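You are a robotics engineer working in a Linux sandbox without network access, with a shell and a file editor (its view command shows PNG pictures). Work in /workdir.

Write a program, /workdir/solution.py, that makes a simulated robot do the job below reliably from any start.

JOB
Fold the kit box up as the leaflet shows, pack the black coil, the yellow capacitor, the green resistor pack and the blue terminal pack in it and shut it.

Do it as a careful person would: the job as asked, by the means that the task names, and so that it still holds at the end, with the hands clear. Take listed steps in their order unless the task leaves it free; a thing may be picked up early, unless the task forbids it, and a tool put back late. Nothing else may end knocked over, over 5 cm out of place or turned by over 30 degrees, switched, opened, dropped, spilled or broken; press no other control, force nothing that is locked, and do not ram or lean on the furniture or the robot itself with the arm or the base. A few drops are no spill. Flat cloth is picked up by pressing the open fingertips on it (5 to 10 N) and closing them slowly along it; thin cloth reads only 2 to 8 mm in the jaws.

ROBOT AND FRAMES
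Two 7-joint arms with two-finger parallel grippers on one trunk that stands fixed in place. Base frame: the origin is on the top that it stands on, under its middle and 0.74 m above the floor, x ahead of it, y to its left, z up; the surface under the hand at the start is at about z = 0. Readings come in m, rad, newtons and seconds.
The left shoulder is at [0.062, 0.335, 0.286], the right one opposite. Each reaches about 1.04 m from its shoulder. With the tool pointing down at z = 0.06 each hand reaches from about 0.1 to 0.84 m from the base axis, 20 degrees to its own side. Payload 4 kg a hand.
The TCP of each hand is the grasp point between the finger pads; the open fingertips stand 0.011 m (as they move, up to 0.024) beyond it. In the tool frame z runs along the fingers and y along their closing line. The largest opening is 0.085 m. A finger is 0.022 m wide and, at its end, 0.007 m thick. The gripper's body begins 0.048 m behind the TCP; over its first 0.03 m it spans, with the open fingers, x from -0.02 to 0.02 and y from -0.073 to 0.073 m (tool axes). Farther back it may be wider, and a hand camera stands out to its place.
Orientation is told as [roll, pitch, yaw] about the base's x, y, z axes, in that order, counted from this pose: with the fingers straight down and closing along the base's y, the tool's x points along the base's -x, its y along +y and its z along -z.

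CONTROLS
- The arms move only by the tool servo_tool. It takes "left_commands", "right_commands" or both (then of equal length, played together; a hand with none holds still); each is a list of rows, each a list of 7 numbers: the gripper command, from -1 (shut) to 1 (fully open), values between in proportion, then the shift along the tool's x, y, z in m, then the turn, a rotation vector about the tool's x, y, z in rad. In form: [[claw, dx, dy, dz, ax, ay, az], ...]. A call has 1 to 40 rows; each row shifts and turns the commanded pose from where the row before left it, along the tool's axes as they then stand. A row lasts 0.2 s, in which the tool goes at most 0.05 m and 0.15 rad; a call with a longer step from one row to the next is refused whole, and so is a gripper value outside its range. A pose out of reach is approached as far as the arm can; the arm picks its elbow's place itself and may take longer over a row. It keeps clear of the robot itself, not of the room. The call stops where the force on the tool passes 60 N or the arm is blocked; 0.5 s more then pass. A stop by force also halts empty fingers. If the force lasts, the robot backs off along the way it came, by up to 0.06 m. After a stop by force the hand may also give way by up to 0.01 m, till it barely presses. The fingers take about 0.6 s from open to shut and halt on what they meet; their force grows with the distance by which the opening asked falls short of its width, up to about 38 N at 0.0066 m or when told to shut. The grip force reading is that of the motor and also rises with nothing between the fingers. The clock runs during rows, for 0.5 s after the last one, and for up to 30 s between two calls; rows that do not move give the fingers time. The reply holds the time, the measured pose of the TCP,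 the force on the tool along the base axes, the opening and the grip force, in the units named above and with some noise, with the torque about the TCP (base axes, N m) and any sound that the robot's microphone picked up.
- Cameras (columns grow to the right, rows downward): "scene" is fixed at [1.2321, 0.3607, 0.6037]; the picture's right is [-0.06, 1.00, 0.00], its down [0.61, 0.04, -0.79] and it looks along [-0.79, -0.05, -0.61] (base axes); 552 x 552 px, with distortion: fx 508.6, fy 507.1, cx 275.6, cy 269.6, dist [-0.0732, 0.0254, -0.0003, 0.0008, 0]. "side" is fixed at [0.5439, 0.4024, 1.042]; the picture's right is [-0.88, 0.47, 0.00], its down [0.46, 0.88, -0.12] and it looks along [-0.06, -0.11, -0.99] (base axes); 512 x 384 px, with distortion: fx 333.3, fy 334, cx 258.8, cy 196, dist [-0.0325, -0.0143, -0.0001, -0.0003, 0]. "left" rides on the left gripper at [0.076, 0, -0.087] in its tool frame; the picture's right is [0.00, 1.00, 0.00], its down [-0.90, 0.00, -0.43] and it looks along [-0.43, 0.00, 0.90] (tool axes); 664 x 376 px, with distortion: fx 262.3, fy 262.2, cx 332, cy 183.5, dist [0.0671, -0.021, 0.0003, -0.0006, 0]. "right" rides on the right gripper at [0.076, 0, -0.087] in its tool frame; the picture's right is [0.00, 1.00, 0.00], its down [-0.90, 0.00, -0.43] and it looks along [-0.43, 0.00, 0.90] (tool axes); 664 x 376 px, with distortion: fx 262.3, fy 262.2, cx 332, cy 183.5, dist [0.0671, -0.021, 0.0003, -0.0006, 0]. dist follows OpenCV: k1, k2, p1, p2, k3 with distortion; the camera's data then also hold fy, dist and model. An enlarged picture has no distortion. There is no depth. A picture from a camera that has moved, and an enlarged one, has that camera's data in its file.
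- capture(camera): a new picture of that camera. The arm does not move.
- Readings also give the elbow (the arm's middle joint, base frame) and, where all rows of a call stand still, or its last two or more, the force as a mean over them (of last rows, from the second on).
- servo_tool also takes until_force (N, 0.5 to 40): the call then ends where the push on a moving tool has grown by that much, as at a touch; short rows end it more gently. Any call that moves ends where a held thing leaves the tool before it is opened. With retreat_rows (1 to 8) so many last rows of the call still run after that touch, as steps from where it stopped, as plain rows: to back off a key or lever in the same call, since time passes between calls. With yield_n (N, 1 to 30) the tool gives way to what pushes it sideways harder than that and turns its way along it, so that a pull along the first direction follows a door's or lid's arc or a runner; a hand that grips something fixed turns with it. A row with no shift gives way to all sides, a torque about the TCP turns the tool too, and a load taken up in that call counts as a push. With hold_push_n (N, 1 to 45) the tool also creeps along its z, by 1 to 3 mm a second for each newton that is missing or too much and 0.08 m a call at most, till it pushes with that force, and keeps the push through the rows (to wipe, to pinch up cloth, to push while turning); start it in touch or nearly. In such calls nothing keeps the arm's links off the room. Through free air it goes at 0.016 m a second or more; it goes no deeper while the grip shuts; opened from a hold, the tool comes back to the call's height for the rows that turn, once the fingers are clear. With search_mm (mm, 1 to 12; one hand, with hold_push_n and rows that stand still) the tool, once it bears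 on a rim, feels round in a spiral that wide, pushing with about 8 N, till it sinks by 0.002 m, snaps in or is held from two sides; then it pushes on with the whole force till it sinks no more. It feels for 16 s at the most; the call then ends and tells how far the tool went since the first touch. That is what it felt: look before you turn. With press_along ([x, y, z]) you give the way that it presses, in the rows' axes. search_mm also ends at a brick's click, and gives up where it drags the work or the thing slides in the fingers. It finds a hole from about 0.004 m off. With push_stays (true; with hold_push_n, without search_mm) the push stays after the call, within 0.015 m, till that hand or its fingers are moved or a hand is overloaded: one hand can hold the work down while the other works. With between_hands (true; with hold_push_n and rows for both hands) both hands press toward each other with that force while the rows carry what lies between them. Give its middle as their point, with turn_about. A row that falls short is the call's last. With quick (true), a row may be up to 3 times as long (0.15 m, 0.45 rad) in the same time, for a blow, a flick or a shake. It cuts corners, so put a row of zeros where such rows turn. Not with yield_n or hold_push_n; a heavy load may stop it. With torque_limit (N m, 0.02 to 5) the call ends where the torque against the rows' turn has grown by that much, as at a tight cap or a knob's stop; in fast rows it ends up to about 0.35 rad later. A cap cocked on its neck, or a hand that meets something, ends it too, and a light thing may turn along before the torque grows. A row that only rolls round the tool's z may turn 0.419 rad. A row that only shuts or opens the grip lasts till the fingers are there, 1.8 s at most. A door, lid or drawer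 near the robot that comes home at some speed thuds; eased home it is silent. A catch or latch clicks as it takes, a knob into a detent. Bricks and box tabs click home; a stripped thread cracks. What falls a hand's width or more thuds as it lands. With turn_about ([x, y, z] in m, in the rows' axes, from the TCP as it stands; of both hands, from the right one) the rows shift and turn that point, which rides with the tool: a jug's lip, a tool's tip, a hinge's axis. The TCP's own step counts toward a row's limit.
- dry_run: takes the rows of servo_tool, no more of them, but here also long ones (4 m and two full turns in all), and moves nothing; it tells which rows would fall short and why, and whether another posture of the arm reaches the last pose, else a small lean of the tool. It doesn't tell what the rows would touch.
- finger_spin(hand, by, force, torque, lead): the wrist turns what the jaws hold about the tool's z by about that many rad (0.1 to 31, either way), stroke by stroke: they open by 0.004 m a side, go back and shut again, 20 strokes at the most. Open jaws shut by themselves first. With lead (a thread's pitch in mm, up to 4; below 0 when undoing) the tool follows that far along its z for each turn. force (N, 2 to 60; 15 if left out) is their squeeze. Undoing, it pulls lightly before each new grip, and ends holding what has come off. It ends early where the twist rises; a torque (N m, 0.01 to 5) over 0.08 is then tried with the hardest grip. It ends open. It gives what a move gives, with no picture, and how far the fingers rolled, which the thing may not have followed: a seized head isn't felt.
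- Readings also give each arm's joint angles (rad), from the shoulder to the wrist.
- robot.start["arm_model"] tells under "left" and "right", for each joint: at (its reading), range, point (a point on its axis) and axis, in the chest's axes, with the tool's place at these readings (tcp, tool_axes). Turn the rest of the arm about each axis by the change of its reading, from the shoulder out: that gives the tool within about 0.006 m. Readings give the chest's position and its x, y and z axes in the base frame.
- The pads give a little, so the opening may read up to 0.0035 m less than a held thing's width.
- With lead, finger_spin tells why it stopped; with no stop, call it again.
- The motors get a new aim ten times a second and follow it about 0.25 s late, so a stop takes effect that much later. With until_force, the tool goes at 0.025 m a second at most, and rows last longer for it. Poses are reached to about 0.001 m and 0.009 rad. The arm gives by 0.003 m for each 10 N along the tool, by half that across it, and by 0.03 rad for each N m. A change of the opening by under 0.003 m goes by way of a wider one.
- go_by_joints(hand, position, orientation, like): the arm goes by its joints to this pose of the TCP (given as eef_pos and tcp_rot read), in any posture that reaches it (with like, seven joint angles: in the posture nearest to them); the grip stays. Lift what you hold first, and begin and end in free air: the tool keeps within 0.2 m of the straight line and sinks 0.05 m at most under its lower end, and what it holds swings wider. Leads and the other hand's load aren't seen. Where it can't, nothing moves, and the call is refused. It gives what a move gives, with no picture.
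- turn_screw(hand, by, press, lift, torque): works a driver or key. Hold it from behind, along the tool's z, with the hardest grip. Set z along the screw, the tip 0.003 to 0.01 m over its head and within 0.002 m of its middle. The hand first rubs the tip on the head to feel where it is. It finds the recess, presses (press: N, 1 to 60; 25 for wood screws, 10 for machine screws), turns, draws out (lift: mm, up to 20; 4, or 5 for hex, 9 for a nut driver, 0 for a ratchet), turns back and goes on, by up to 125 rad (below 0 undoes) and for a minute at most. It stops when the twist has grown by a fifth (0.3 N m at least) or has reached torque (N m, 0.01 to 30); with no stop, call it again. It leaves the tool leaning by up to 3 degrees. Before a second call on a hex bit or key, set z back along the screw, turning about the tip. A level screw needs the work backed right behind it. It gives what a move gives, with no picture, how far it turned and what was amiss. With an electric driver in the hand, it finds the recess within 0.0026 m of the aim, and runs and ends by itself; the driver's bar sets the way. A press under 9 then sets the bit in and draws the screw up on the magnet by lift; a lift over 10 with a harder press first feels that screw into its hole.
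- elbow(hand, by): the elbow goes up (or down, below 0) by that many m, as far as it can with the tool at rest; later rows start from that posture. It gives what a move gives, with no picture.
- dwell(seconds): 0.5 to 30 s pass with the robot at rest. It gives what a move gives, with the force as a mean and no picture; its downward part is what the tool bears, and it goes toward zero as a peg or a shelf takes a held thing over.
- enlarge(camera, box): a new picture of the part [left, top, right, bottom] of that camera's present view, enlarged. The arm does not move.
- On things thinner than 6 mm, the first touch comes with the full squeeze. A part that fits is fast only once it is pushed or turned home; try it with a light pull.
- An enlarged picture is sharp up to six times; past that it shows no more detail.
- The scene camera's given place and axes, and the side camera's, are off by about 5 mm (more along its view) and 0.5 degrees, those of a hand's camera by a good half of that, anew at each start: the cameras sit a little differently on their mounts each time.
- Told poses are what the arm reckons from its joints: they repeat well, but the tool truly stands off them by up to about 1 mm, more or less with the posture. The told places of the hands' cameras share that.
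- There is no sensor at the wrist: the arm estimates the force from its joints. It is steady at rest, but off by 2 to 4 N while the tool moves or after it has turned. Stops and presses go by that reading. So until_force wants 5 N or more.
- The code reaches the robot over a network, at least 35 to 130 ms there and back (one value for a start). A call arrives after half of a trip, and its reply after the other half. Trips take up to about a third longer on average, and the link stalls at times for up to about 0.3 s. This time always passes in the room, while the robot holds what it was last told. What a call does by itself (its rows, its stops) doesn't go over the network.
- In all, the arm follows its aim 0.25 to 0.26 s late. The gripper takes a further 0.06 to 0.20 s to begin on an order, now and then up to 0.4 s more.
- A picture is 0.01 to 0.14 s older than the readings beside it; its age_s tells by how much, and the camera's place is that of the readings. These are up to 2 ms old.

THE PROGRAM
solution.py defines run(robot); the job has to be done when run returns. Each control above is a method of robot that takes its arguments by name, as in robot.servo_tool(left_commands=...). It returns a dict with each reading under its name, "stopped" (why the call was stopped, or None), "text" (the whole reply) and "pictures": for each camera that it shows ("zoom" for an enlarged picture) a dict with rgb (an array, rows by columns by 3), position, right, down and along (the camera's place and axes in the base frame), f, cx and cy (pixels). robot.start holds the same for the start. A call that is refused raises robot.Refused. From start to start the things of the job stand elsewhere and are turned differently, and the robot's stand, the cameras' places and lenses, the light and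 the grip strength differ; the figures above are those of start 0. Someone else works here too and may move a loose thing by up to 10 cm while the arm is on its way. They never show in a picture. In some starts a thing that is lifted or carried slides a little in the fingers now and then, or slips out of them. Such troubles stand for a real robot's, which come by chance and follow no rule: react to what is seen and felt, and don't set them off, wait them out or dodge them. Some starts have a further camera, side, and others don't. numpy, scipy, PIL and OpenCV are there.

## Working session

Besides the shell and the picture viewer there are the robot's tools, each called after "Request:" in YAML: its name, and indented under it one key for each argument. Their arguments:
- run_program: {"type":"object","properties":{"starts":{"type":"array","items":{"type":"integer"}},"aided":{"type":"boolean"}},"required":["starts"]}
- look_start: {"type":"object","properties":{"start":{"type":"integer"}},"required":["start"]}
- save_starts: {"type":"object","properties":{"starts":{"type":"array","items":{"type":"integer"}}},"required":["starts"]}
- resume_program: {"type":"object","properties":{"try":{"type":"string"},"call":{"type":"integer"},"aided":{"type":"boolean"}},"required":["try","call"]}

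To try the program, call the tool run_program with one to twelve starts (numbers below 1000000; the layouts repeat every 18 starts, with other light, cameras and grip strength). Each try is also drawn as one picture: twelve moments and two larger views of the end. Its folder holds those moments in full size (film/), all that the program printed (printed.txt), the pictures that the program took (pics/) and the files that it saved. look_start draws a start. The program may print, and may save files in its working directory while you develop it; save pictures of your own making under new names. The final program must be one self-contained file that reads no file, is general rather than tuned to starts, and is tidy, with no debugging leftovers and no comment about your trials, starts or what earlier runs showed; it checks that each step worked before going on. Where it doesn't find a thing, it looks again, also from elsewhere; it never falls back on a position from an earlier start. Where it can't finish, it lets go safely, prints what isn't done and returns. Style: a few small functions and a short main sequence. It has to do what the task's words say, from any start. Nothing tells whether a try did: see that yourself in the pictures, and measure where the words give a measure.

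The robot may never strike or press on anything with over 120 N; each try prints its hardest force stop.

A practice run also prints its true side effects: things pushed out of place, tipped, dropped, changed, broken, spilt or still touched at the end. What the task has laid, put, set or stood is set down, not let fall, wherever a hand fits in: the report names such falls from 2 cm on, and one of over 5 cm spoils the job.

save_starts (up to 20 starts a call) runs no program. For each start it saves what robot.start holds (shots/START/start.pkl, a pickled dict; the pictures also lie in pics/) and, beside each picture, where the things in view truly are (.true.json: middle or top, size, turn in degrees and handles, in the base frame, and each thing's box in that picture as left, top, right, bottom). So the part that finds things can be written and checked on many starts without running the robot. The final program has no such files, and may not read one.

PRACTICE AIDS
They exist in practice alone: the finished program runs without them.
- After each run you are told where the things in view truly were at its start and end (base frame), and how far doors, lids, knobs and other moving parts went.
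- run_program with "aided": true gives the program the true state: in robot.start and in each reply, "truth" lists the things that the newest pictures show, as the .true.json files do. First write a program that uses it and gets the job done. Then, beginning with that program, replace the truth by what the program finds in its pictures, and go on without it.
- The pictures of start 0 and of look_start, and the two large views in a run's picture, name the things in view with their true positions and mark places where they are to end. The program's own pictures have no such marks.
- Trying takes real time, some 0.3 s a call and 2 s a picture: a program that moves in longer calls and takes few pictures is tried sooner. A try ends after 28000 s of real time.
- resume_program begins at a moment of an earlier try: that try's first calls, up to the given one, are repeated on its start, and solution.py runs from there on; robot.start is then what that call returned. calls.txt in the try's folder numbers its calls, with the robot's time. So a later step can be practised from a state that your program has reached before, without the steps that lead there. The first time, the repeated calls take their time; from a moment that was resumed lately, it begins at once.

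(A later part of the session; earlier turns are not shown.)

```bash
cd /workdir; ls; wc -l src/*.py; cat src/a_geometry.py src/b_vision.py
```

```text
__pycache__
dev
keep
pics
runs
shots
solution.py
src
start0
tmp
  158 src/a_geometry.py
  162 src/b_vision.py
  201 src/c_rig.py
  224 src/d_table.py
  266 src/e_fold.py
   40 src/z_main.py
 1051 total
"""Fold the kit box as its leaflet shows, pack the four parts in it and shut it.

Lengths are in metres and angles in degrees. The box frame lies under the middle of the base:
u points to the front wall, v to the left of u and z up.
"""
import itertools
import re

import cv2
import numpy as np
from scipy import fft, ndimage
from scipy.spatial import KDTree
from scipy.spatial.transform import Rotation

X, Y, Z = np.eye(3)
FINGERS_DOWN = np.diag([-1.0, 1, -1])
HAND = {1: 'left', -1: 'right'}
SIDE = {'left': 1, 'right': -1}
OTHER = {'left': 'right', 'right': 'left'}
CELL, CELLS, CORNER = 0.005, 288, np.array([-0.3, -0.72, 0])  # the grid of table maps
GROUND = CORNER + CELL * np.moveaxis(np.mgrid[:CELLS, :CELLS, :1][..., 0], 0, -1)

PARTS = {'black coil': (0.048, 0.048, 0.021), 'yellow capacitor': (0.046, 0.032, 0.021),
         'green resistor pack': (0.066, 0.036, 0.018), 'blue terminal pack': (0.062, 0.044, 0.021)}


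class Unfinished(Exception):
    """The job cannot be carried on."""


class Blocked(Exception):
    """A move did not get to its end."""


# ---------------------------------------------------------------- geometry

def vec(*values):
    return np.array(values, float)


def cs(deg):
    return np.cos(np.radians(deg)), np.sin(np.radians(deg))


def heading(deg):
    return vec(*cs(deg), 0)


def bearing(v):
    return np.degrees(np.arctan2(v[1], v[0]))


def length(v):
    return np.linalg.norm(v, axis=-1)


def wrap(deg, period=360):
    return (deg + period / 2) % period - period / 2


def rot(axis, deg):
    return cv2.Rodrigues(axis * np.radians(deg))[0]


def axes(x, z):
    return np.array([x, np.cross(z, x), z]).T


def upright(camera, toward=0, lean=0):
    """Tool axes with the fingers down, the camera on one heading and the wrist leaning to another."""
    return rot(heading(toward + 90), lean) @ rot(Z, camera + 180) @ FINGERS_DOWN


def tip(opening):
    """How far the fingertips stand beyond the TCP."""
    return np.sqrt(0.0575 ** 2 - (opening / 2 - 0.0055) ** 2) - 0.0328


class Frame:
    def __init__(self, origin=np.zeros(3), turn=np.eye(3)):
        self.origin, self.turn = origin, turn

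    def point(self, p):
        return self.origin + np.asarray(p) @ self.turn.T

    def local(self, p):
        return (p - self.origin) @ self.turn

    def hinged(self, pivot, axis, deg):
        turn = rot(axis, deg)
        return Frame(self.point(pivot - turn @ pivot), self.turn @ turn)

    def pitched(self, deg):
        """The frame of the tray when it is tipped about its front edge."""
        return self.hinged(0.0928 * X, Y, deg)

    def folded(self, **angles):
        """The frame that rides with the last of a chain of folded panels."""
        for name, deg in angles.items():
            self = self.hinged(*PANELS[name][1:3], deg)
        return self

    def tips(self, p, turn, opening=0.0, finger=np.zeros(3), edge=0.0):
        """The waypoint that puts the fingertips, or the one on the side given by finger, at p."""
        across = np.sign(turn[:, 1] @ finger) * opening / 2
        return self.point(p - turn @ vec(edge, across, tip(opening))), self.turn @ turn, opening


def lying(pose):
    return Frame(vec(pose[0], pose[1], 0), rot(Z, pose[2]))


def rim(corners, *heights):
    """Points round the lower and the upper face of a prism."""
    ring = np.concatenate([np.linspace(a, b, int(length(b - a) / 0.005) + 1, endpoint=False)
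                           for a, b in zip(corners, np.roll(corners, -1, 0))])
    return np.array([np.c_[ring, np.full(len(ring), z)] for z in heights])


def blank():
    """The panels of the blank, drawn in mm: name -> (parent, point on the crease, its axis, rim)."""
    across = {'base': (None, (-91.3, 86.4), (91.3, 86.4)),
              'front': ('base', (91.3, 88.2), (142.4, 88.2)),
              'top': ('front', (142.4, 85), (149.4, 85)),
              'inner': ('top', (149.4, 84), (198.5, 81)),
              'back': ('base', (-91.3, 88.2), (-142.4, 88.2)),
              'lid': ('back', (-142.4, 83), (-316, 83)),
              'flap': ('lid', (-316, 78), (-358, 67))}
    panels = {name: (parent, (half[0][0], 0), -np.sign(half[0][0]) * Y, half + [(u, -v) for u, v in half[::-1]])
              for name, (parent, *half) in across.items()}
    wing = vec((-310, 82.2), (-294, 125.5), (-198, 125.5), (-177, 120), (-160, 105), (-150, 82.2))
    for s, name in HAND.items():
        panels[name + '_wing'] = 'lid', (0, s * 82.2), s * X, wing * (1, s)
        panels[name + '_side'] = 'base', (0, s * 86.4), s * X, vec((-88, 86.4), (88, 86.4), (88, 138), (-88, 138)) * (1, s)
        for e, end in ((1, '_front'), (-1, '_back')):
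            ear = vec((88.2, 89.5), (146, 89.5), (146, 126), (127, 136), (88.2, 136)) * (e, s)
            panels[name + end + '_ear'] = name + '_side', (e * 88.2, 0), -e * Y, ear
    return {name: (parent, vec(*crease, 1.5) / 1000, axis, rim(vec(*corners) / 1000, 0, 0.003))
            for name, (parent, crease, axis, corners) in panels.items()}


PANELS = blank()
SQUARE, ROUND = vec((1, 1), (-1, 1), (-1, -1), (1, -1)) / 2, np.c_[cs(np.arange(0, 360, 11.25))] / 2
COIL = rim(0.043 * ROUND, 0.002, 0.019), rim(0.048 * ROUND, 0.019, 0.021), rim(SQUARE * (0.032, 0.014), 0.021, 0.021)


def shape(thing, state):
    """The rims of the convex pieces of the box or of a part, in the base frame."""
    if thing in PARTS:
        long, wide, high = PARTS[thing]
        pieces = COIL if thing == 'black coil' else [rim(SQUARE * (long, wide), 0, high)]
        return [lying(state[thing]).point(points) for points in pieces]
    frames = {'base': lying(state['box']).pitched(state['pitch'])}
    for name, (parent, pivot, axis, _) in list(PANELS.items())[1:]:
        frames[name] = frames[parent].hinged(pivot, axis, state[name])
    return [frame.point(PANELS[name][3]) for name, frame in frames.items()]


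# ---------------------------------------------------------------- vision

def project(pic, points, state):
    """Pixels of points, allowing for how the camera really sits on its mount."""
    d = (points - pic['position']) @ np.array([pic['right'], pic['down'], pic['along']]).T
    mount = state.get(pic.get('camera'), np.zeros(6))
    d = d @ cv2.Rodrigues(mount[3:])[0] + mount[:3]
    xy = d[..., :2] / np.maximum(d[..., 2:], 0.02)
    k1, k2 = pic.get('dist', (0, 0))[:2]
    r2 = np.minimum((xy ** 2).sum(-1, keepdims=True), 2.5)
    return xy * (1 + r2 * (k1 + r2 * k2)) * (pic['f'], pic.get('fy', pic['f'])) + (pic['cx'], pic['cy'])


def sample(image, pixels, outside=np.nan):
    return ndimage.map_coordinates(image, [pixels[..., 1], pixels[..., 0]], order=1, cval=outside)


def blur(image, sigma):
    return cv2.GaussianBlur(image.astype(np.float32), (0, 0), sigma)


def ramp(value, zero, one):
    return np.clip((value - zero) / (one - zero), 0, 1)


def develop(pic, camera, casts):
    """Add log colours relative to the table's, which is the coldest large surface in view."""
    r, g, b = cv2.split(np.log(blur(pic['rgb'], 0.8) + 8))
    lit, warm = g > np.log(70), r - b
    if camera not in casts:
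        table = lit & (abs(warm - np.percentile(warm[lit], 8)) < 0.05)
        casts[camera] = np.median((r - g)[table]), np.median((g - b)[table])
    red, green = casts[camera]
    level = np.median(np.r_[g[lit & (abs(warm - red - green) < 0.03)], np.full(2000, np.log(145))])
    return {**pic, 'cx': pic['cx'] - 0.5, 'cy': pic['cy'] - 0.5, 'camera': camera, 'size': g.shape,
            'tones': (r - g - red, g - b - green, g - level)}


def colour(pic, thing):
    """How much each pixel looks like the thing, from 0 to 1. The coil is known by its winding and its label."""
    if thing in pic:
        return pic[thing]
    red, green, light = pic['tones']
    centimetre = 0.01 * pic['f'] / pic['position'][2]
    if thing == 'table':
        like = (abs(blur(red + green, 1.5)) < 0.06) & (light > -1.2) & (light < 0.3)
    elif thing == 'box':
        like = ramp(green + red / 2, 0.05, 0.29) * ramp(green, 0.6, 0.45) * ramp(red, -0.15, -0.05)
    elif thing == 'black coil':
        spot = light - ndimage.grey_opening(light, int(1.6 * centimetre))
        label = ramp(spot, 0.1, 0.35) * ramp(light, 0, 0.3) * ramp(blur(abs(red) + abs(green), centimetre / 4), 0.3, 0.2)
        like = np.maximum(label, ramp(red - 0.6 * green, 0.04, 0.1) * ramp(red, 0.15, 0.3))
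    else:
        like = {'yellow capacitor': ramp(green - red, 0.25, 0.65) * ramp(red, -0.15, -0.08),
                'green resistor pack': ramp(red, -0.05, -0.3) * ramp(green, 0.03, 0.1),
                'blue terminal pack': ramp(green, -0.1, -0.3) * ramp(red, -0.05, -0.15)}[thing]
        near = ndimage.distance_transform_edt(blur(like, 1) < 0.4) < 4 * centimetre
        like = np.maximum(like, near * ramp(light, 0.2, 0.4) * ramp(green, 0.2, 0.15) / 2)
    pic[thing] = like.astype(np.float32)
    return pic[thing]


def silhouette(pic, thing, state):
    """The pixels that should have the thing's colour. The coil's second piece, its flange, covers the first."""
    mask = np.zeros(pic['size'], np.float32)
    for n, points in enumerate(shape(thing, state)):
        hull = cv2.convexHull((project(pic, points, state).reshape(-1, 2) * 8).astype(np.int32))
        cv2.fillConvexPoly(mask, hull, int((thing, n) != ('black coil', 1)), shift=3)
    return mask


def hidden(pic, arms):
    """The pixels that the arms, given as chains of points, may cover."""
    mask = np.zeros(pic['size'], np.uint8)
    for point in arms:
        depth = (point - pic['position']) @ pic['along']
        if depth > 0.1:
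            cv2.circle(mask, project(pic, point, {}).astype(int).tolist(), int(0.06 * pic['f'] / depth), 1, -1)
    return mask


def looking_down(position):
    """The camera at a given place whose picture is the grid of table maps."""
    cy, cx, f = (position - CORNER) / CELL
    return {'position': position, 'right': Y, 'down': X, 'along': -Z, 'f': f, 'cx': cx, 'cy': cy, 'size': (CELLS, CELLS)}


def search(pics, thing, state, yaws, region):
    """The pose in a region of the table at which the thing's silhouette matches the pictures best."""
    maps = [sample(colour(pic, thing) * (1 - 0.6 * pic['hidden']), project(pic, GROUND, state), 0) for pic in pics]
    spectra = [fft.rfft2(image - blur(image, 5)) for image in maps]
    cell = tuple(((state[thing] - CORNER)[:2] / CELL).astype(int))
    found = []
    for yaw in yaws:
        guess = {**state, thing: GROUND[cell] + yaw * Z}
        masks = [silhouette(looking_down(pic['position']), thing, guess) for pic in pics]
        match = fft.irfft2(sum(spectrum * fft.rfft2(mask).conj() for spectrum, mask in zip(spectra, masks)))
        match = np.roll(match, cell, (0, 1))[region]
        found.append((match.max(), *GROUND[region][match.argmax(), :2], yaw))
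    return vec(*max(found)[1:])


def gauge(pics, state, crease):
    """The angle of a crease whose silhouette matches best; the expected one where the pictures don't tell."""
    contrasts = [(colour(pic, 'box') - blur(colour(pic, 'box'), 6)) / 2.4 for pic in pics]

    def match(deg):
        masks = [silhouette(pic, 'box', {**state, crease: deg}) for pic in pics]
        return sum(map(np.vdot, contrasts, masks)) - 4 * np.sqrt(abs(deg - state[crease]))

    return max(np.arange(state[crease], min(state[crease], 0) - 4, -4), key=match)


def outline(pic, thing, state, reach):
    """For each rim point: its outward normal in the picture (in metres a pixel, zero if it is not on
    the outline) and the place along that normal at which the thing's colour ends (NaN if unseen)."""
    rims = [project(pic, points, state) for points in shape(thing, state)]
    at = np.concatenate(rims, 1)
    normal = np.concatenate([np.roll(r, 1, 1) - np.roll(r, -1, 1) for r in rims], 1)[..., ::-1] * (1, -1)
    normal /= length(normal)[..., None] + 1e-9
    mask = silhouette(pic, thing, state)
    normal *= np.nan_to_num(np.trunc(1.1 * (sample(mask, at - 2 * normal) - sample(mask, at + 2 * normal))))[..., None]
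    pixel = (np.concatenate(shape(thing, state), 1) - pic['position']) @ pic['along'] / pic['f']
    on = normal.any(-1) & (pixel * pic['f'] > 0.05) & (sample(pic['hidden'], at, 1) == 0)
    steps = np.linspace(-1, 1, 41)
    line = at[on, None] + normal[on, None] * (steps * reach / pixel[on, None])[..., None]
    drop = np.nan_to_num(sum(np.sign(k) * sample(colour(pic, thing), line - k * normal[on, None]) for k in (-3, -1, 1, 3)))
    best = (drop * (1 - 0.3 * steps ** 2)).argmax(1)
    normal *= (on * pixel)[..., None]
    edge = np.full(on.shape, np.nan)
    edge[on] = np.where((drop.max(1) > 0.45) & (best % 40 > 0), (line[range(len(best)), best] * normal[on]).sum(-1), np.nan)
    return normal, edge


def fit(pics, thing, state, slack, reaches=(0.02, 0.012, 0.006, 0.005)):
    """Move the entries of the state named in slack till the thing's outline lies on its edges in the
    pictures. Returns the new state and the share of the outline that each picture bears out."""
    cuts = np.cumsum([np.size(s) for s in slack.values()])

    def moved(x):
        return {**state, **{k: state[k] + s * part.squeeze() for (k, s), part in zip(slack.items(), np.split(x, cuts))}}

    def misses(x):
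        now = moved(x)
        points = np.concatenate(shape(thing, now), 1)
        return np.concatenate([((project(pic, points, now) * normal).sum(-1) - edge)[np.isfinite(edge)]
                               for pic, (normal, edge) in zip(pics, seen)])

    x, unit = np.zeros(cuts[-1]), np.eye(cuts[-1])
    for reach in reaches:
        seen = [outline(pic, thing, moved(x), reach) for pic in pics]
        miss = left = misses(x)
        slope = np.array([misses(x + 0.01 * e) - miss for e in unit]) / 0.01
        for _ in range(8):
            weighted = slope / (1 + (4 * left / reach) ** 2) ** 2 / 0.003 ** 2
            step = -np.linalg.solve(weighted @ slope.T + unit, weighted @ miss + x)
            left = miss + step @ slope
        x = x + step
    hits = np.split(abs(left) < 0.0025, np.cumsum([np.isfinite(edge).sum() for _, edge in seen]))
    return moved(x), [hit.sum() / (8 + normal.any(-1).sum()) for hit, (normal, _) in zip(hits, seen)]
```

```bash
cd /workdir; cat src/c_rig.py src/d_table.py
```

```text
# ---------------------------------------------------------------- the robot

class Rig:
    """Both arms and the cameras, and what is known of the things on the table.

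    A waypoint is (TCP position, tool axes, opening). The state holds (x, y, yaw) of the box and of
    each part, the angle of each crease and how each camera sits on its mount."""

    def __init__(self, robot):
        self.robot, self.reply, self.casts, self.clicks = robot, robot.start, {}, 0
        self.aim = {hand: self.pose(hand) for hand in OTHER}
        self.shoulder = {hand: np.add(self.reply['chest position'], self.reply['arm_model'][hand]['point'][1])
                         for hand in OTHER}
        self.in_reach = (GROUND[..., 0] > -0.1) & np.any([length(GROUND - s) < 0.97 for s in self.shoulder.values()], 0)
        self.state = {**dict.fromkeys([*PANELS, 'pitch'], 0.0), **dict.fromkeys(['box', *PARTS], GROUND.mean((0, 1))),
                      **dict.fromkeys(['scene', *OTHER], np.zeros(6))}

    @property
    def box(self):
        return lying(self.state['box'])

    def opening(self, hand):
        return self.reply[hand + '_opening']

    def pose(self, hand):
        turn = Rotation.from_euler('xyz', self.reply[hand + '_tcp_rot']).as_matrix() @ FINGERS_DOWN
        return vec(*self.reply[hand + '_eef_pos']), turn, self.opening(hand)

    def posture(self, hand, waypoint):
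        """How far the wrist is from the shoulder, and how far the camera is turned from facing away from it."""
        arm = waypoint[0] - 0.31 * waypoint[1][:, 2] - self.shoulder[hand]
        return length(arm), wrap(bearing(waypoint[1][:, 0]) - bearing(arm))

    def unwind(self, hand, waypoint):
        """Go by the joints to a waypoint with the fingers down, in the plain elbow-up posture."""
        first, last = -SIDE[hand] * vec(bearing(waypoint[0] - self.shoulder[hand]), self.posture(hand, waypoint)[1])
        like = np.radians([first, 28, 0, 80, 0, 72, last])
        angles = Rotation.from_matrix(waypoint[1] @ FINGERS_DOWN).as_euler('xyz')
        try:
            self.reply = self.robot.go_by_joints(hand=hand, position=waypoint[0].tolist(), orientation=angles.tolist(),
                                                 like=like.tolist())
            self.aim[hand] = self.pose(hand) if self.reply['stopped'] else waypoint
        except self.robot.Refused:
            self.move(**{hand: [waypoint]})

    def path(self, hand, waypoints, step):
        """Waypoints one row apart. The first leg turns the way that the last joint has room for."""
        path = [self.aim[hand]]
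        (p, turn, _), first = path[0], waypoints[0]
        roll = self.posture(hand, first)[1] + SIDE[hand] * np.degrees(self.reply[hand + '_joint angles'][6])
        if 110 < abs(roll) < 320 and max(turn[2, 2], first[1][2, 2]) < -0.6:
            roll += wrap(bearing(first[1][:, 0]) - bearing(turn[:, 0]) - roll)
            waypoints = [((p + first[0]) / 2, upright(bearing(turn[:, 0]) + roll / 2), first[2]), *waypoints]
        for goal, goal_turn, opening in waypoints:
            p, turn, _ = path[-1]
            spin = Rotation.from_matrix(turn.T @ goal_turn).as_rotvec()
            rows = int(max(length(goal - p) / step, length(spin) / 0.14)) + 1
            path += [(p + (goal - p) * t, turn @ cv2.Rodrigues(spin * t)[0], opening) for t in np.linspace(0, 1, rows + 1)[1:]]
        return path[1:]

    def row(self, hand, waypoint):
        (p, turn, _), self.aim[hand] = self.aim[hand], waypoint
        spin = Rotation.from_matrix(turn.T @ waypoint[1]).as_rotvec()
        return vec(min(1, waypoint[2] / 0.0425 - 1), *(waypoint[0] - p) @ turn, *spin).tolist()

    def move(self, step=0.04, touch=None, **ways):
        """Take the hands through their waypoints; a hand without any keeps its aim.
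        Returns True if the move ended early at a touch of the given force."""
        paths = {hand: self.path(hand, ways.get(hand) or [self.aim[hand]], step) for hand in OTHER}
        count = max(map(len, paths.values()))
        paths = {hand: path + path[-1:] * (count - len(path)) for hand, path in paths.items()}
        rows = {hand + '_commands': [self.row(hand, waypoint) for waypoint in path[:40]] for hand, path in paths.items()}
        self.reply = self.robot.servo_tool(**rows, **({'until_force': touch} if touch else {}))
        self.clicks += str(self.reply.get('heard')).count('click')
        stop, done = self.reply['stopped'], 40
        for hand in OTHER:
            aim = self.aim[hand]
            short = hand + ' hand out of reach' in self.reply['text']
            if stop or short:
                self.aim[hand] = (*self.pose(hand)[:2], aim[2])
            if short and not stop and length(aim[0] - self.aim[hand][0]) > 0.012:
                raise Blocked(f'the {hand} hand cannot reach')
        if stop:
            if 'held thing' not in stop:
                if touch:
                    return True
                raise Blocked(stop)
            done = int(re.search(r'row (\d+)|$', stop).group(1) or min(count, 40)) - 1
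        return done < count and self.move(step, touch, **{hand: path[done:] for hand, path in paths.items()})

    def go(self, hand, waypoints, touch=None):
        return self.move(touch=touch, **{hand: waypoints})

    def picture(self, camera, points=None):
        """A new picture; from the scene camera, enlarged to the given points if they are in its view."""
        whole = self.robot.start['pictures']['scene']
        pixels = np.zeros((1, 2)) if points is None else project(whole, points, {}).reshape(-1, 2)
        half = np.ptp(pixels, axis=0).max() / 2 + 25
        middle = (pixels.min(0) + pixels.max(0)) / 2
        crop = np.clip([middle - half, middle + half], 0, whole['rgb'].shape[1::-1]).round()
        if min(crop[1] - crop[0]) > 40:
            pic = self.robot.enlarge(camera=camera, box=crop.ravel().tolist())['pictures']['zoom']
        else:
            pic = self.robot.capture(camera=camera)['pictures'][camera]
        joints = [(s * (1, 1, 0), s, self.reply[hand + '_elbow'], p - 0.31 * turn[:, 2], p - 0.06 * turn[:, 2])
                  for hand, s in self.shoulder.items() for p, turn, _ in [self.aim[hand]]]
        pic = develop(pic, camera, self.casts)
        pic['hidden'] = hidden(pic, np.concatenate([np.linspace(a, b, 10) for arm in joints for a, b in zip(arm, arm[1:])]))
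        return pic

    def views(self, thing, hands=OTHER):
        return [self.picture('scene', np.concatenate(shape(thing, self.state), 1)), *map(self.picture, hands)]


# ---------------------------------------------------------------- finding things

def parked(hand):
    return Frame().tips(vec(0.36, SIDE[hand] * 0.3, 0.36), upright(SIDE[hand] * 60), 0.085)


def rise(rig, height=0.15):
    """Open the fingers a little and lift both hands straight up."""
    now = {hand: (p, turn, rig.opening(hand) + 0.015) for hand, (p, turn, _) in rig.aim.items()}
    rig.move(**{hand: [w] * 4 + [(np.maximum(w[0], (-1, -1, height)), *w[1:])] for hand, w in now.items()})


def attempt(rig, action, *arguments):
    """Carry out an action, letting go if it is blocked, and bring the hands back above the box."""
    try:
        action(rig, *arguments)
        hover(rig)
    except Blocked as reason:
        print(f'{action.__name__} was broken off: {reason}')
        find(rig, 'box', look_round(rig, rig.box.origin))
        hover(rig)


def inside(rig, name):
    return rig.state['front'] > 60 and abs(rig.box.local(rig.state[name])[:2]).max() < 0.08


def hover(rig, height=0.2):
    """Both hands above the base with their cameras on the outside, where all cameras see the box."""
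    x, y, yaw = rig.state['box']
    frame = lying((max(x, 0.34), y, np.clip(yaw, -10, 10)))
    rig.move(**{hand: [frame.tips(vec(0, s * 0.12, height), upright(s * 90), 0.085)] for s, hand in HAND.items()})


def find(rig, thing, pics, slack=None):
    """Update the pose of the box or of a part, searching for it if it is not where it was. True if seen."""
    turn, yaws, rate = (3, range(-180, 180, 4), np.mean) if thing == 'box' else (20, range(0, 180, 15), max)
    slack = {thing: vec(0.01, 0.01, turn), **(slack or {})}
    state, shares = fit(pics, thing, rig.state, slack)
    if rate(shares) < 0.55:
        moved = dict(rig.state)
        for _ in range(2):
            moved[thing] = search(pics, thing, moved, yaws, rig.in_reach)
        state, shares = max((state, shares), fit(pics, thing, moved, slack), key=lambda found: sum(found[1]))
    if rate(shares) > 0.3:
        rig.state = state
    return rate(shares) > 0.3


def locate(rig, **expected):
    """Look at the box. Returns the creases that stand well short of their expected angles."""
    rig.state.update(expected)
    slack = {name: 4 for name in [*PANELS, 'pitch'] if abs(rig.state[name]) > 3}
    pics = rig.views('box')
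    if not find(rig, 'box', pics, slack) and not find(rig, 'box', [rig.picture('scene')], slack):
        raise Blocked('the box is not in sight')
    for name in expected:
        rig.state[name] = gauge(pics, rig.state, name)
    return [name for name, deg in expected.items() if rig.state[name] < deg - 22]


def look_round(rig, middle):
    """Pictures of the table round a point, from two sides with each hand and from the scene camera."""
    frame, pics = lying((np.clip(middle[0], 0.36, 0.45), np.clip(middle[1], -0.15, 0.15), 0)), []
    rise(rig)
    for s, hand in HAND.items():
        rig.unwind(hand, frame.tips(vec(0.13, s * 0.14, 0.32), upright(-s * 25), 0.085))
    pics += map(rig.picture, OTHER)
    rig.move(**{hand: [frame.tips(vec(0, s * 0.16, 0.3), upright(s * 100 + 10), 0.085)] for s, hand in HAND.items()})
    return pics + [*map(rig.picture, OTHER), rig.picture('scene')]


def survey(rig):
    """Find the flat blank, calibrate the cameras on it, find the parts and map the table."""
    find(rig, 'box', [rig.picture('scene')])
    rise(rig, 0.36)
    pics, mount = [], np.repeat((0.003, 0.005), 3)
    for aside in (0, -0.2, 0.2):
        pics += look_round(rig, rig.box.point(-0.08 * X) + aside * Y)
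        slack = {'left': mount, 'right': mount, 'scene': 2 * mount}
        missing = [] if find(rig, 'box', pics, slack) and find(rig, 'box', pics + rig.views('box', ()), slack) else ['box']
        missing += [name for name in PARTS if not find(rig, name, pics)]
        if not missing:
            return Table(rig, pics)
    raise Unfinished('not found: ' + ', '.join(missing))


# ---------------------------------------------------------------- room on the table

FLAT = np.concatenate([points[0, ::5] for *_, points in PANELS.values()])
EDGES = vec((0, 0.15, 0), (0, -0.15, 0))
SLID = np.r_[FLAT, 1.13 * EDGES]
FINGER_ROOM = vec((0.23, -0.02, 0), (0.23, 0.045, 0))
CAMERA_ROOM = vec(*[(u, s * v, 0) for s in HAND for u, v in ((-0.17, 0.16), (-0.06, 0.2), (0, 0.2), (0.06, 0.2), (0.17, 0.16))])
PRESSED = vec((0, 0.06, 0), (0, -0.06, 0), (0.06, 0.04, 0), (0.1, -0.05, 0))


def placed(poses, points):
    """Points of the box frame in the base frame, for many poses (x, y, yaw) at once."""
    c, s = cs(poses[..., 2, None, None])
    return poses[..., None, :] * (1, 1, 0) + c * points + s * np.cross(Z, points)


def lack(value, wanted):
    return np.maximum(wanted - value, 0)


def clearance(state, name, points):
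    """How far points are from a part, along the table."""
    beyond = abs(lying(state[name]).local(points)) - vec(*PARTS[name]) / 2
    return length(np.maximum(beyond[..., :2], 0))


class Table:
    """Maps of how far each spot is from the table's edge and from what else stands on it."""

    def __init__(self, rig, pics):
        self.rig = rig
        views = [sample(colour(pic, 'table') * (1 - pic['hidden']), project(pic, GROUND, rig.state), 0) for pic in pics]
        bare = ndimage.binary_opening(np.max(views, 0) > 0.5)
        ours = np.any([silhouette(looking_down(100 * Z), thing, rig.state) for thing in ('box', *PARTS)], 0)
        labels = ndimage.label(ndimage.binary_closing(bare | ours, iterations=4))[0]
        clear = labels == np.median(labels[ours])
        top = cv2.fillConvexPoly(np.uint8(clear), cv2.convexHull(cv2.findNonZero(np.uint8(clear))), 1) > 0
        taken = ndimage.binary_opening(top & ~clear, iterations=2)
        for post in (Z, *rig.shoulder.values()):
            taken |= length((GROUND - post)[..., :2]) < 0.048
        self.maps = {name: (ndimage.distance_transform_edt(mask) - ndimage.distance_transform_edt(~mask)) * CELL
                     for name, mask in (('edge', top), ('things', ~taken))}
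        self.goal = self.work_place()

    def room(self, name, points):
        cells = np.clip(np.rint((points - CORNER) / CELL).astype(int), 0, CELLS - 1)
        return self.maps[name][cells[..., 0], cells[..., 1]].min(-1)

    def work_place(self):
        """The pose of the blank at which both hands reach all round it and have room."""
        poses = np.mgrid[0.26:0.56:0.01, -0.1:0.3:0.01, -36:13:4].reshape(3, -1).T
        left, right = (length((placed(poses, vec(*spots)) - self.rig.shoulder[hand])[..., :2]) for hand, spots in
                       (('left', [(-0.12, 0.125, 0)]), ('right', [(0.09, -0.05, 0), (0, -0.16, 0)])))
        low = np.r_[SLID, FINGER_ROOM]
        faults = (lack(self.room('things', placed(poses, np.r_[low, CAMERA_ROOM])), 0.02) + lack(0.69, right.max(1))
                  + lack(self.room('edge', placed(poses, PRESSED)), 0.02) + lack(np.c_[left, right].min(1), 0.275))
        in_way = sum(clearance(self.rig.state, name, placed(poses, low)).min(1) < 0.02 for name in PARTS)
        return poses[np.argmin(60 * faults + length((poses - (0.45, 0.16, -4)) / (0.2, 0.2, 30)) + 0.15 * in_way)]

    def route(self):
        """Poses along which the blank can slide to the goal, found by bending the straight way at random."""
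        start, goal, random, found = self.rig.state['box'], self.goal, np.random.default_rng(0), []
        blend = np.array([np.interp(np.linspace(0, 3, 25), range(4), knot) for knot in np.eye(4)]).T
        turn = wrap(goal[2] - start[2])
        for turn in [turn] + [turn - 360 * np.sign(turn)] * int(abs(turn) > 120):
            best = np.linspace(start, (*goal[:2], start[2] + turn), 4)
            for spread in 0.06 * 0.75 ** np.arange(9):
                knots = np.repeat(best[None], 80, 0)
                knots[1:, 1:3] += random.normal(size=(79, 2, 3)) * spread * (1, 1, 200)
                poses = blend @ knots
                swept = placed(poses, SLID)
                faults = lack(self.room('things', swept), 0.02) + lack(self.room('edge', placed(poses, Z[None])), 0.08)
                cost = 30 * faults.mean(1) + length(np.diff(swept, axis=1)).mean(2).sum(1)
                best = knots[cost.argmin()]
            found.append((cost.min(), blend @ best))
        return min(found, key=lambda way: way[0])[1]

    def free_spot(self, name, keep_off, hand, reach):
        """The nearest spot for a part that is clear of the given points and of all else."""
        spots, state = GROUND[::3, ::3].reshape(-1, 1, 3), self.rig.state
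        arm = length((spots[:, 0] - self.rig.shoulder[hand])[:, :2])
        faults = (lack(self.room('edge', spots), 0.06) + lack(self.room('things', spots), 0.11) + lack(arm, 0.3) + lack(reach, arm)
                  + lack(KDTree(keep_off).query(spots[:, 0])[0], 0.075)
                  + sum(lack(clearance(state, other, spots[:, 0]), 0.07) for other in PARTS if other != name))
        return spots[np.argmin(30 * faults + length((spots[:, 0] - state[name])[:, :2])), 0]


def slide(rig, table, poses):
    """Slide the flat blank as far along the poses as the arms can without crossing. A fingertip of each
    hand clamps it by its edges; where an edge is off the table, they drag it from above."""
    strokes = [(k, poses[np.cumsum(k * cs(poses[:, 2])[0] < -0.2) == 0]) for k in HAND]
    k, poses = max(strokes, key=lambda stroke: len(stroke[1]))
    wide, tight = (0.146, 0.134) if table.room('edge', placed(poses[0], EDGES)) > 0.005 else (0.07, 0.07)

    def at(pose, s, out, z):
        finger = abs(heading(pose[2])) @ (0.007, 0.011, 0)
        return Frame().tips(lying(pose).point(vec(0, k * s * (out + finger), z)), upright(0))

    def both(poses, out, *heights):
        return {hand: [at(pose, s, out, z) for pose in poses for z in heights] for s, hand in HAND.items()}

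    rig.move(**both(poses[:1], wide, 0.08, 0.03))
    if rig.move(touch=25, **both(poses[:1], wide, -0.0007)):
        raise Blocked('something is in the way of the fingers')
    rig.move(0.01, **both([poses[0], *poses[::3], poses[-1]], tight, -0.0007))
    rig.move(**both(poses[-1:], wide, 0, 0.002, 0.05))
    rig.state['box'] = vec(*poses[-1, :2], wrap(poses[-1, 2]))


def drag(rig, poses):
    """Draw the box along the poses by its left side wall."""
    def at(pose, z, opening):
        return lying(pose).tips(vec(0, 0.088, z), upright(0), opening)

    first, last = poses[0], poses[-1]
    rig.move(left=[at(first, z, 0.045) for z in (0.09, 0.09, 0.03)] + [at(first, 0.03, 0)] * 5, right=[parked('right')])
    rig.go('left', [at(pose, 0.03, 0) for pose in poses[::3]] + [at(last, z, 0.045) for z in (0.03, 0.03, 0.03, 0.03, 0.09)])
    rig.state['box'] = last


def make_room(rig, table):
    """Bring the box to where it can be folded, first putting aside the parts that are in its way."""
    flat = rig.state['left_side'] < 30
    needed = SLID[SLID[:, 0] < 0.09] if rig.state['front'] > 60 else np.r_[SLID, FINGER_ROOM]
    for _ in range(14):
        pics, outside = [rig.picture('scene')], [name for name in PARTS if not inside(rig, name)]
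        for name in outside:
            find(rig, name, pics)
        there = length(placed(table.goal, needed) - placed(rig.state['box'], needed)).max() < (0.022 if flat else 0.06)
        way = rig.state['box'][None] if there else table.route()
        swept = placed(way, needed).reshape(-1, 3)
        blocking = [name for name in outside if clearance(rig.state, name, swept).min() < (0.012 if there else 0.02)]
        if blocking:
            attempt(rig, put_aside, table, blocking[0], swept, 0.82)
        elif there:
            return
        elif flat:
            attempt(rig, slide, table, way)
        else:
            attempt(rig, drag, way)
        locate(rig)
    raise Unfinished('there is no room to work on the box')


# ---------------------------------------------------------------- handling the parts

def holding(spot, camera, lean, width, z, opening=0.0):
    """The waypoint at which the pads hold a part that is z above the spot."""
    p = spot * (1, 1, 0) + 0.007 * cs(lean)[1] * heading(camera) + (z + 0.006 + lean / 9000) * Z
    return (*Frame().tips(p, upright(camera, camera + 180, lean), width)[:2], opening)


def strain(rig, hand, waypoint):
    """How far a waypoint is outside what the arm does with ease."""
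    arm, roll = rig.posture(hand, waypoint)
    return lack(0.71, arm) + lack(arm, 0.27) + lack(160, abs(roll)) / 500


def best_grip(rig, table, name, least_lean=0, hands=OTHER):
    """The hand, camera heading, lean and width for taking a part, keeping the fingers off its neighbours."""
    state, (long, wide, _) = rig.state, PARTS[name]

    def cost(grip):
        hand, camera, lean, width = grip
        waypoint = holding(state[name], *grip[1:], 0)
        fingers = lying((*state[name][:2], camera)).point(np.outer((1, -1), (width / 2 + 0.016) * Y))
        tight = sum(lack(clearance(state, other, fingers).min(), 0.018) for other in PARTS if other != name)
        body = Frame(*waypoint[:2]).point([(0, 0.07, -0.06), (0, -0.07, -0.06), (0.09, 0, -0.09), (0, 0, -0.15), (0, 0, -0.3)])
        faults = 3 * strain(rig, hand, waypoint) + tight + lack(table.room('things', body), 0.01) / 2
        return 3000 * faults + lean + 400 * width + abs(rig.posture(hand, waypoint)[1]) / 30 + 30 * (hand == 'right')

    return min(((hand, state[name][2] + turn, lean, long if turn % 180 else wide) for hand in hands
                for turn in range(0, 360, 15 if long == wide else 90) for lean in (0, 15, 25, 35, 45) if lean >= least_lean), key=cost)


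def take(rig, table, name, *limits):
    """Grip a part, after a last look from right above it. Returns the grip, or None if that failed."""
    for _ in range(4):
        hand, *grip = best_grip(rig, table, name, *limits)
        was = rig.state[name]
        rig.move(**{hand: [holding(was, *grip, z, 0.085) for z in (0.13, 0.075)], OTHER[hand]: [parked(OTHER[hand])]})
        if not find(rig, name, rig.views(name, [hand])):
            if not find(rig, name, look_round(rig, was)):
                return None
        elif length((rig.state[name] - was) / (1, 1, 1000)) < 0.015:
            break
    else:
        return None
    spot, width = rig.state[name], grip[2]
    grip[0] += spot[2] - was[2]
    rig.go(hand, [holding(spot, *grip, z, min(0.085, width + 0.022)) for z in (0.06, 0.045, 0.03, 0.015, 0.005, 0)]
           + [holding(spot, *grip, 0)] * 6)
    return (hand, *grip) if rig.opening(hand) > 0.012 else None


def carry(rig, name, grip, spot, camera):
    """Carry a gripped part low over the table and set it down. True if it stayed in the fingers."""
    hand, first, lean, width = grip
    start = rig.state[name] * (1, 1, 0)
    rolls = [rig.posture(hand, holding(p, c, lean, width, 0))[1] for p, c in ((start, first), (spot, camera))]
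    turn = rolls[1] - rolls[0] + wrap(camera - first - rolls[1] + rolls[0])
    shares = np.linspace(0, 1, 2 + int(length(spot - start) / 0.04))
    places = start + np.outer(shares, spot - start)
    heights = np.interp(abs(rig.box.local(places))[:, :2].max(1), (0.16, 0.2), (0.075 if rig.state['front'] else 0.032, 0.032))
    rig.go(hand, [holding(p, first + turn * k, lean, width, z) for p, k, z in zip(places, shares, heights)])
    if rig.opening(hand) < 0.012:
        return False
    rig.go(hand, [holding(spot, camera, lean, width, spot[2])], touch=12)
    held = rig.opening(hand) > 0.012
    rig.go(hand, [holding(spot, camera, lean, width, spot[2] + z, rig.opening(hand) + 0.008) for z in (0, 0, 0, 0, 0.02, 0.13)])
    rig.state[name] = vec(*spot[:2], rig.state[name][2] + turn)
    return held


def put_aside(rig, table, name, keep_off, reach):
    hand = best_grip(rig, table, name)[0]
    spot = table.free_spot(name, keep_off, hand, reach)
    arm = (spot - rig.shoulder[hand])[:2]
    grip = take(rig, table, name, min(45, (length(arm) - 0.7) * 200), [hand])
    if grip:
        carry(rig, name, grip, spot, bearing(arm))
    rise(rig)
```

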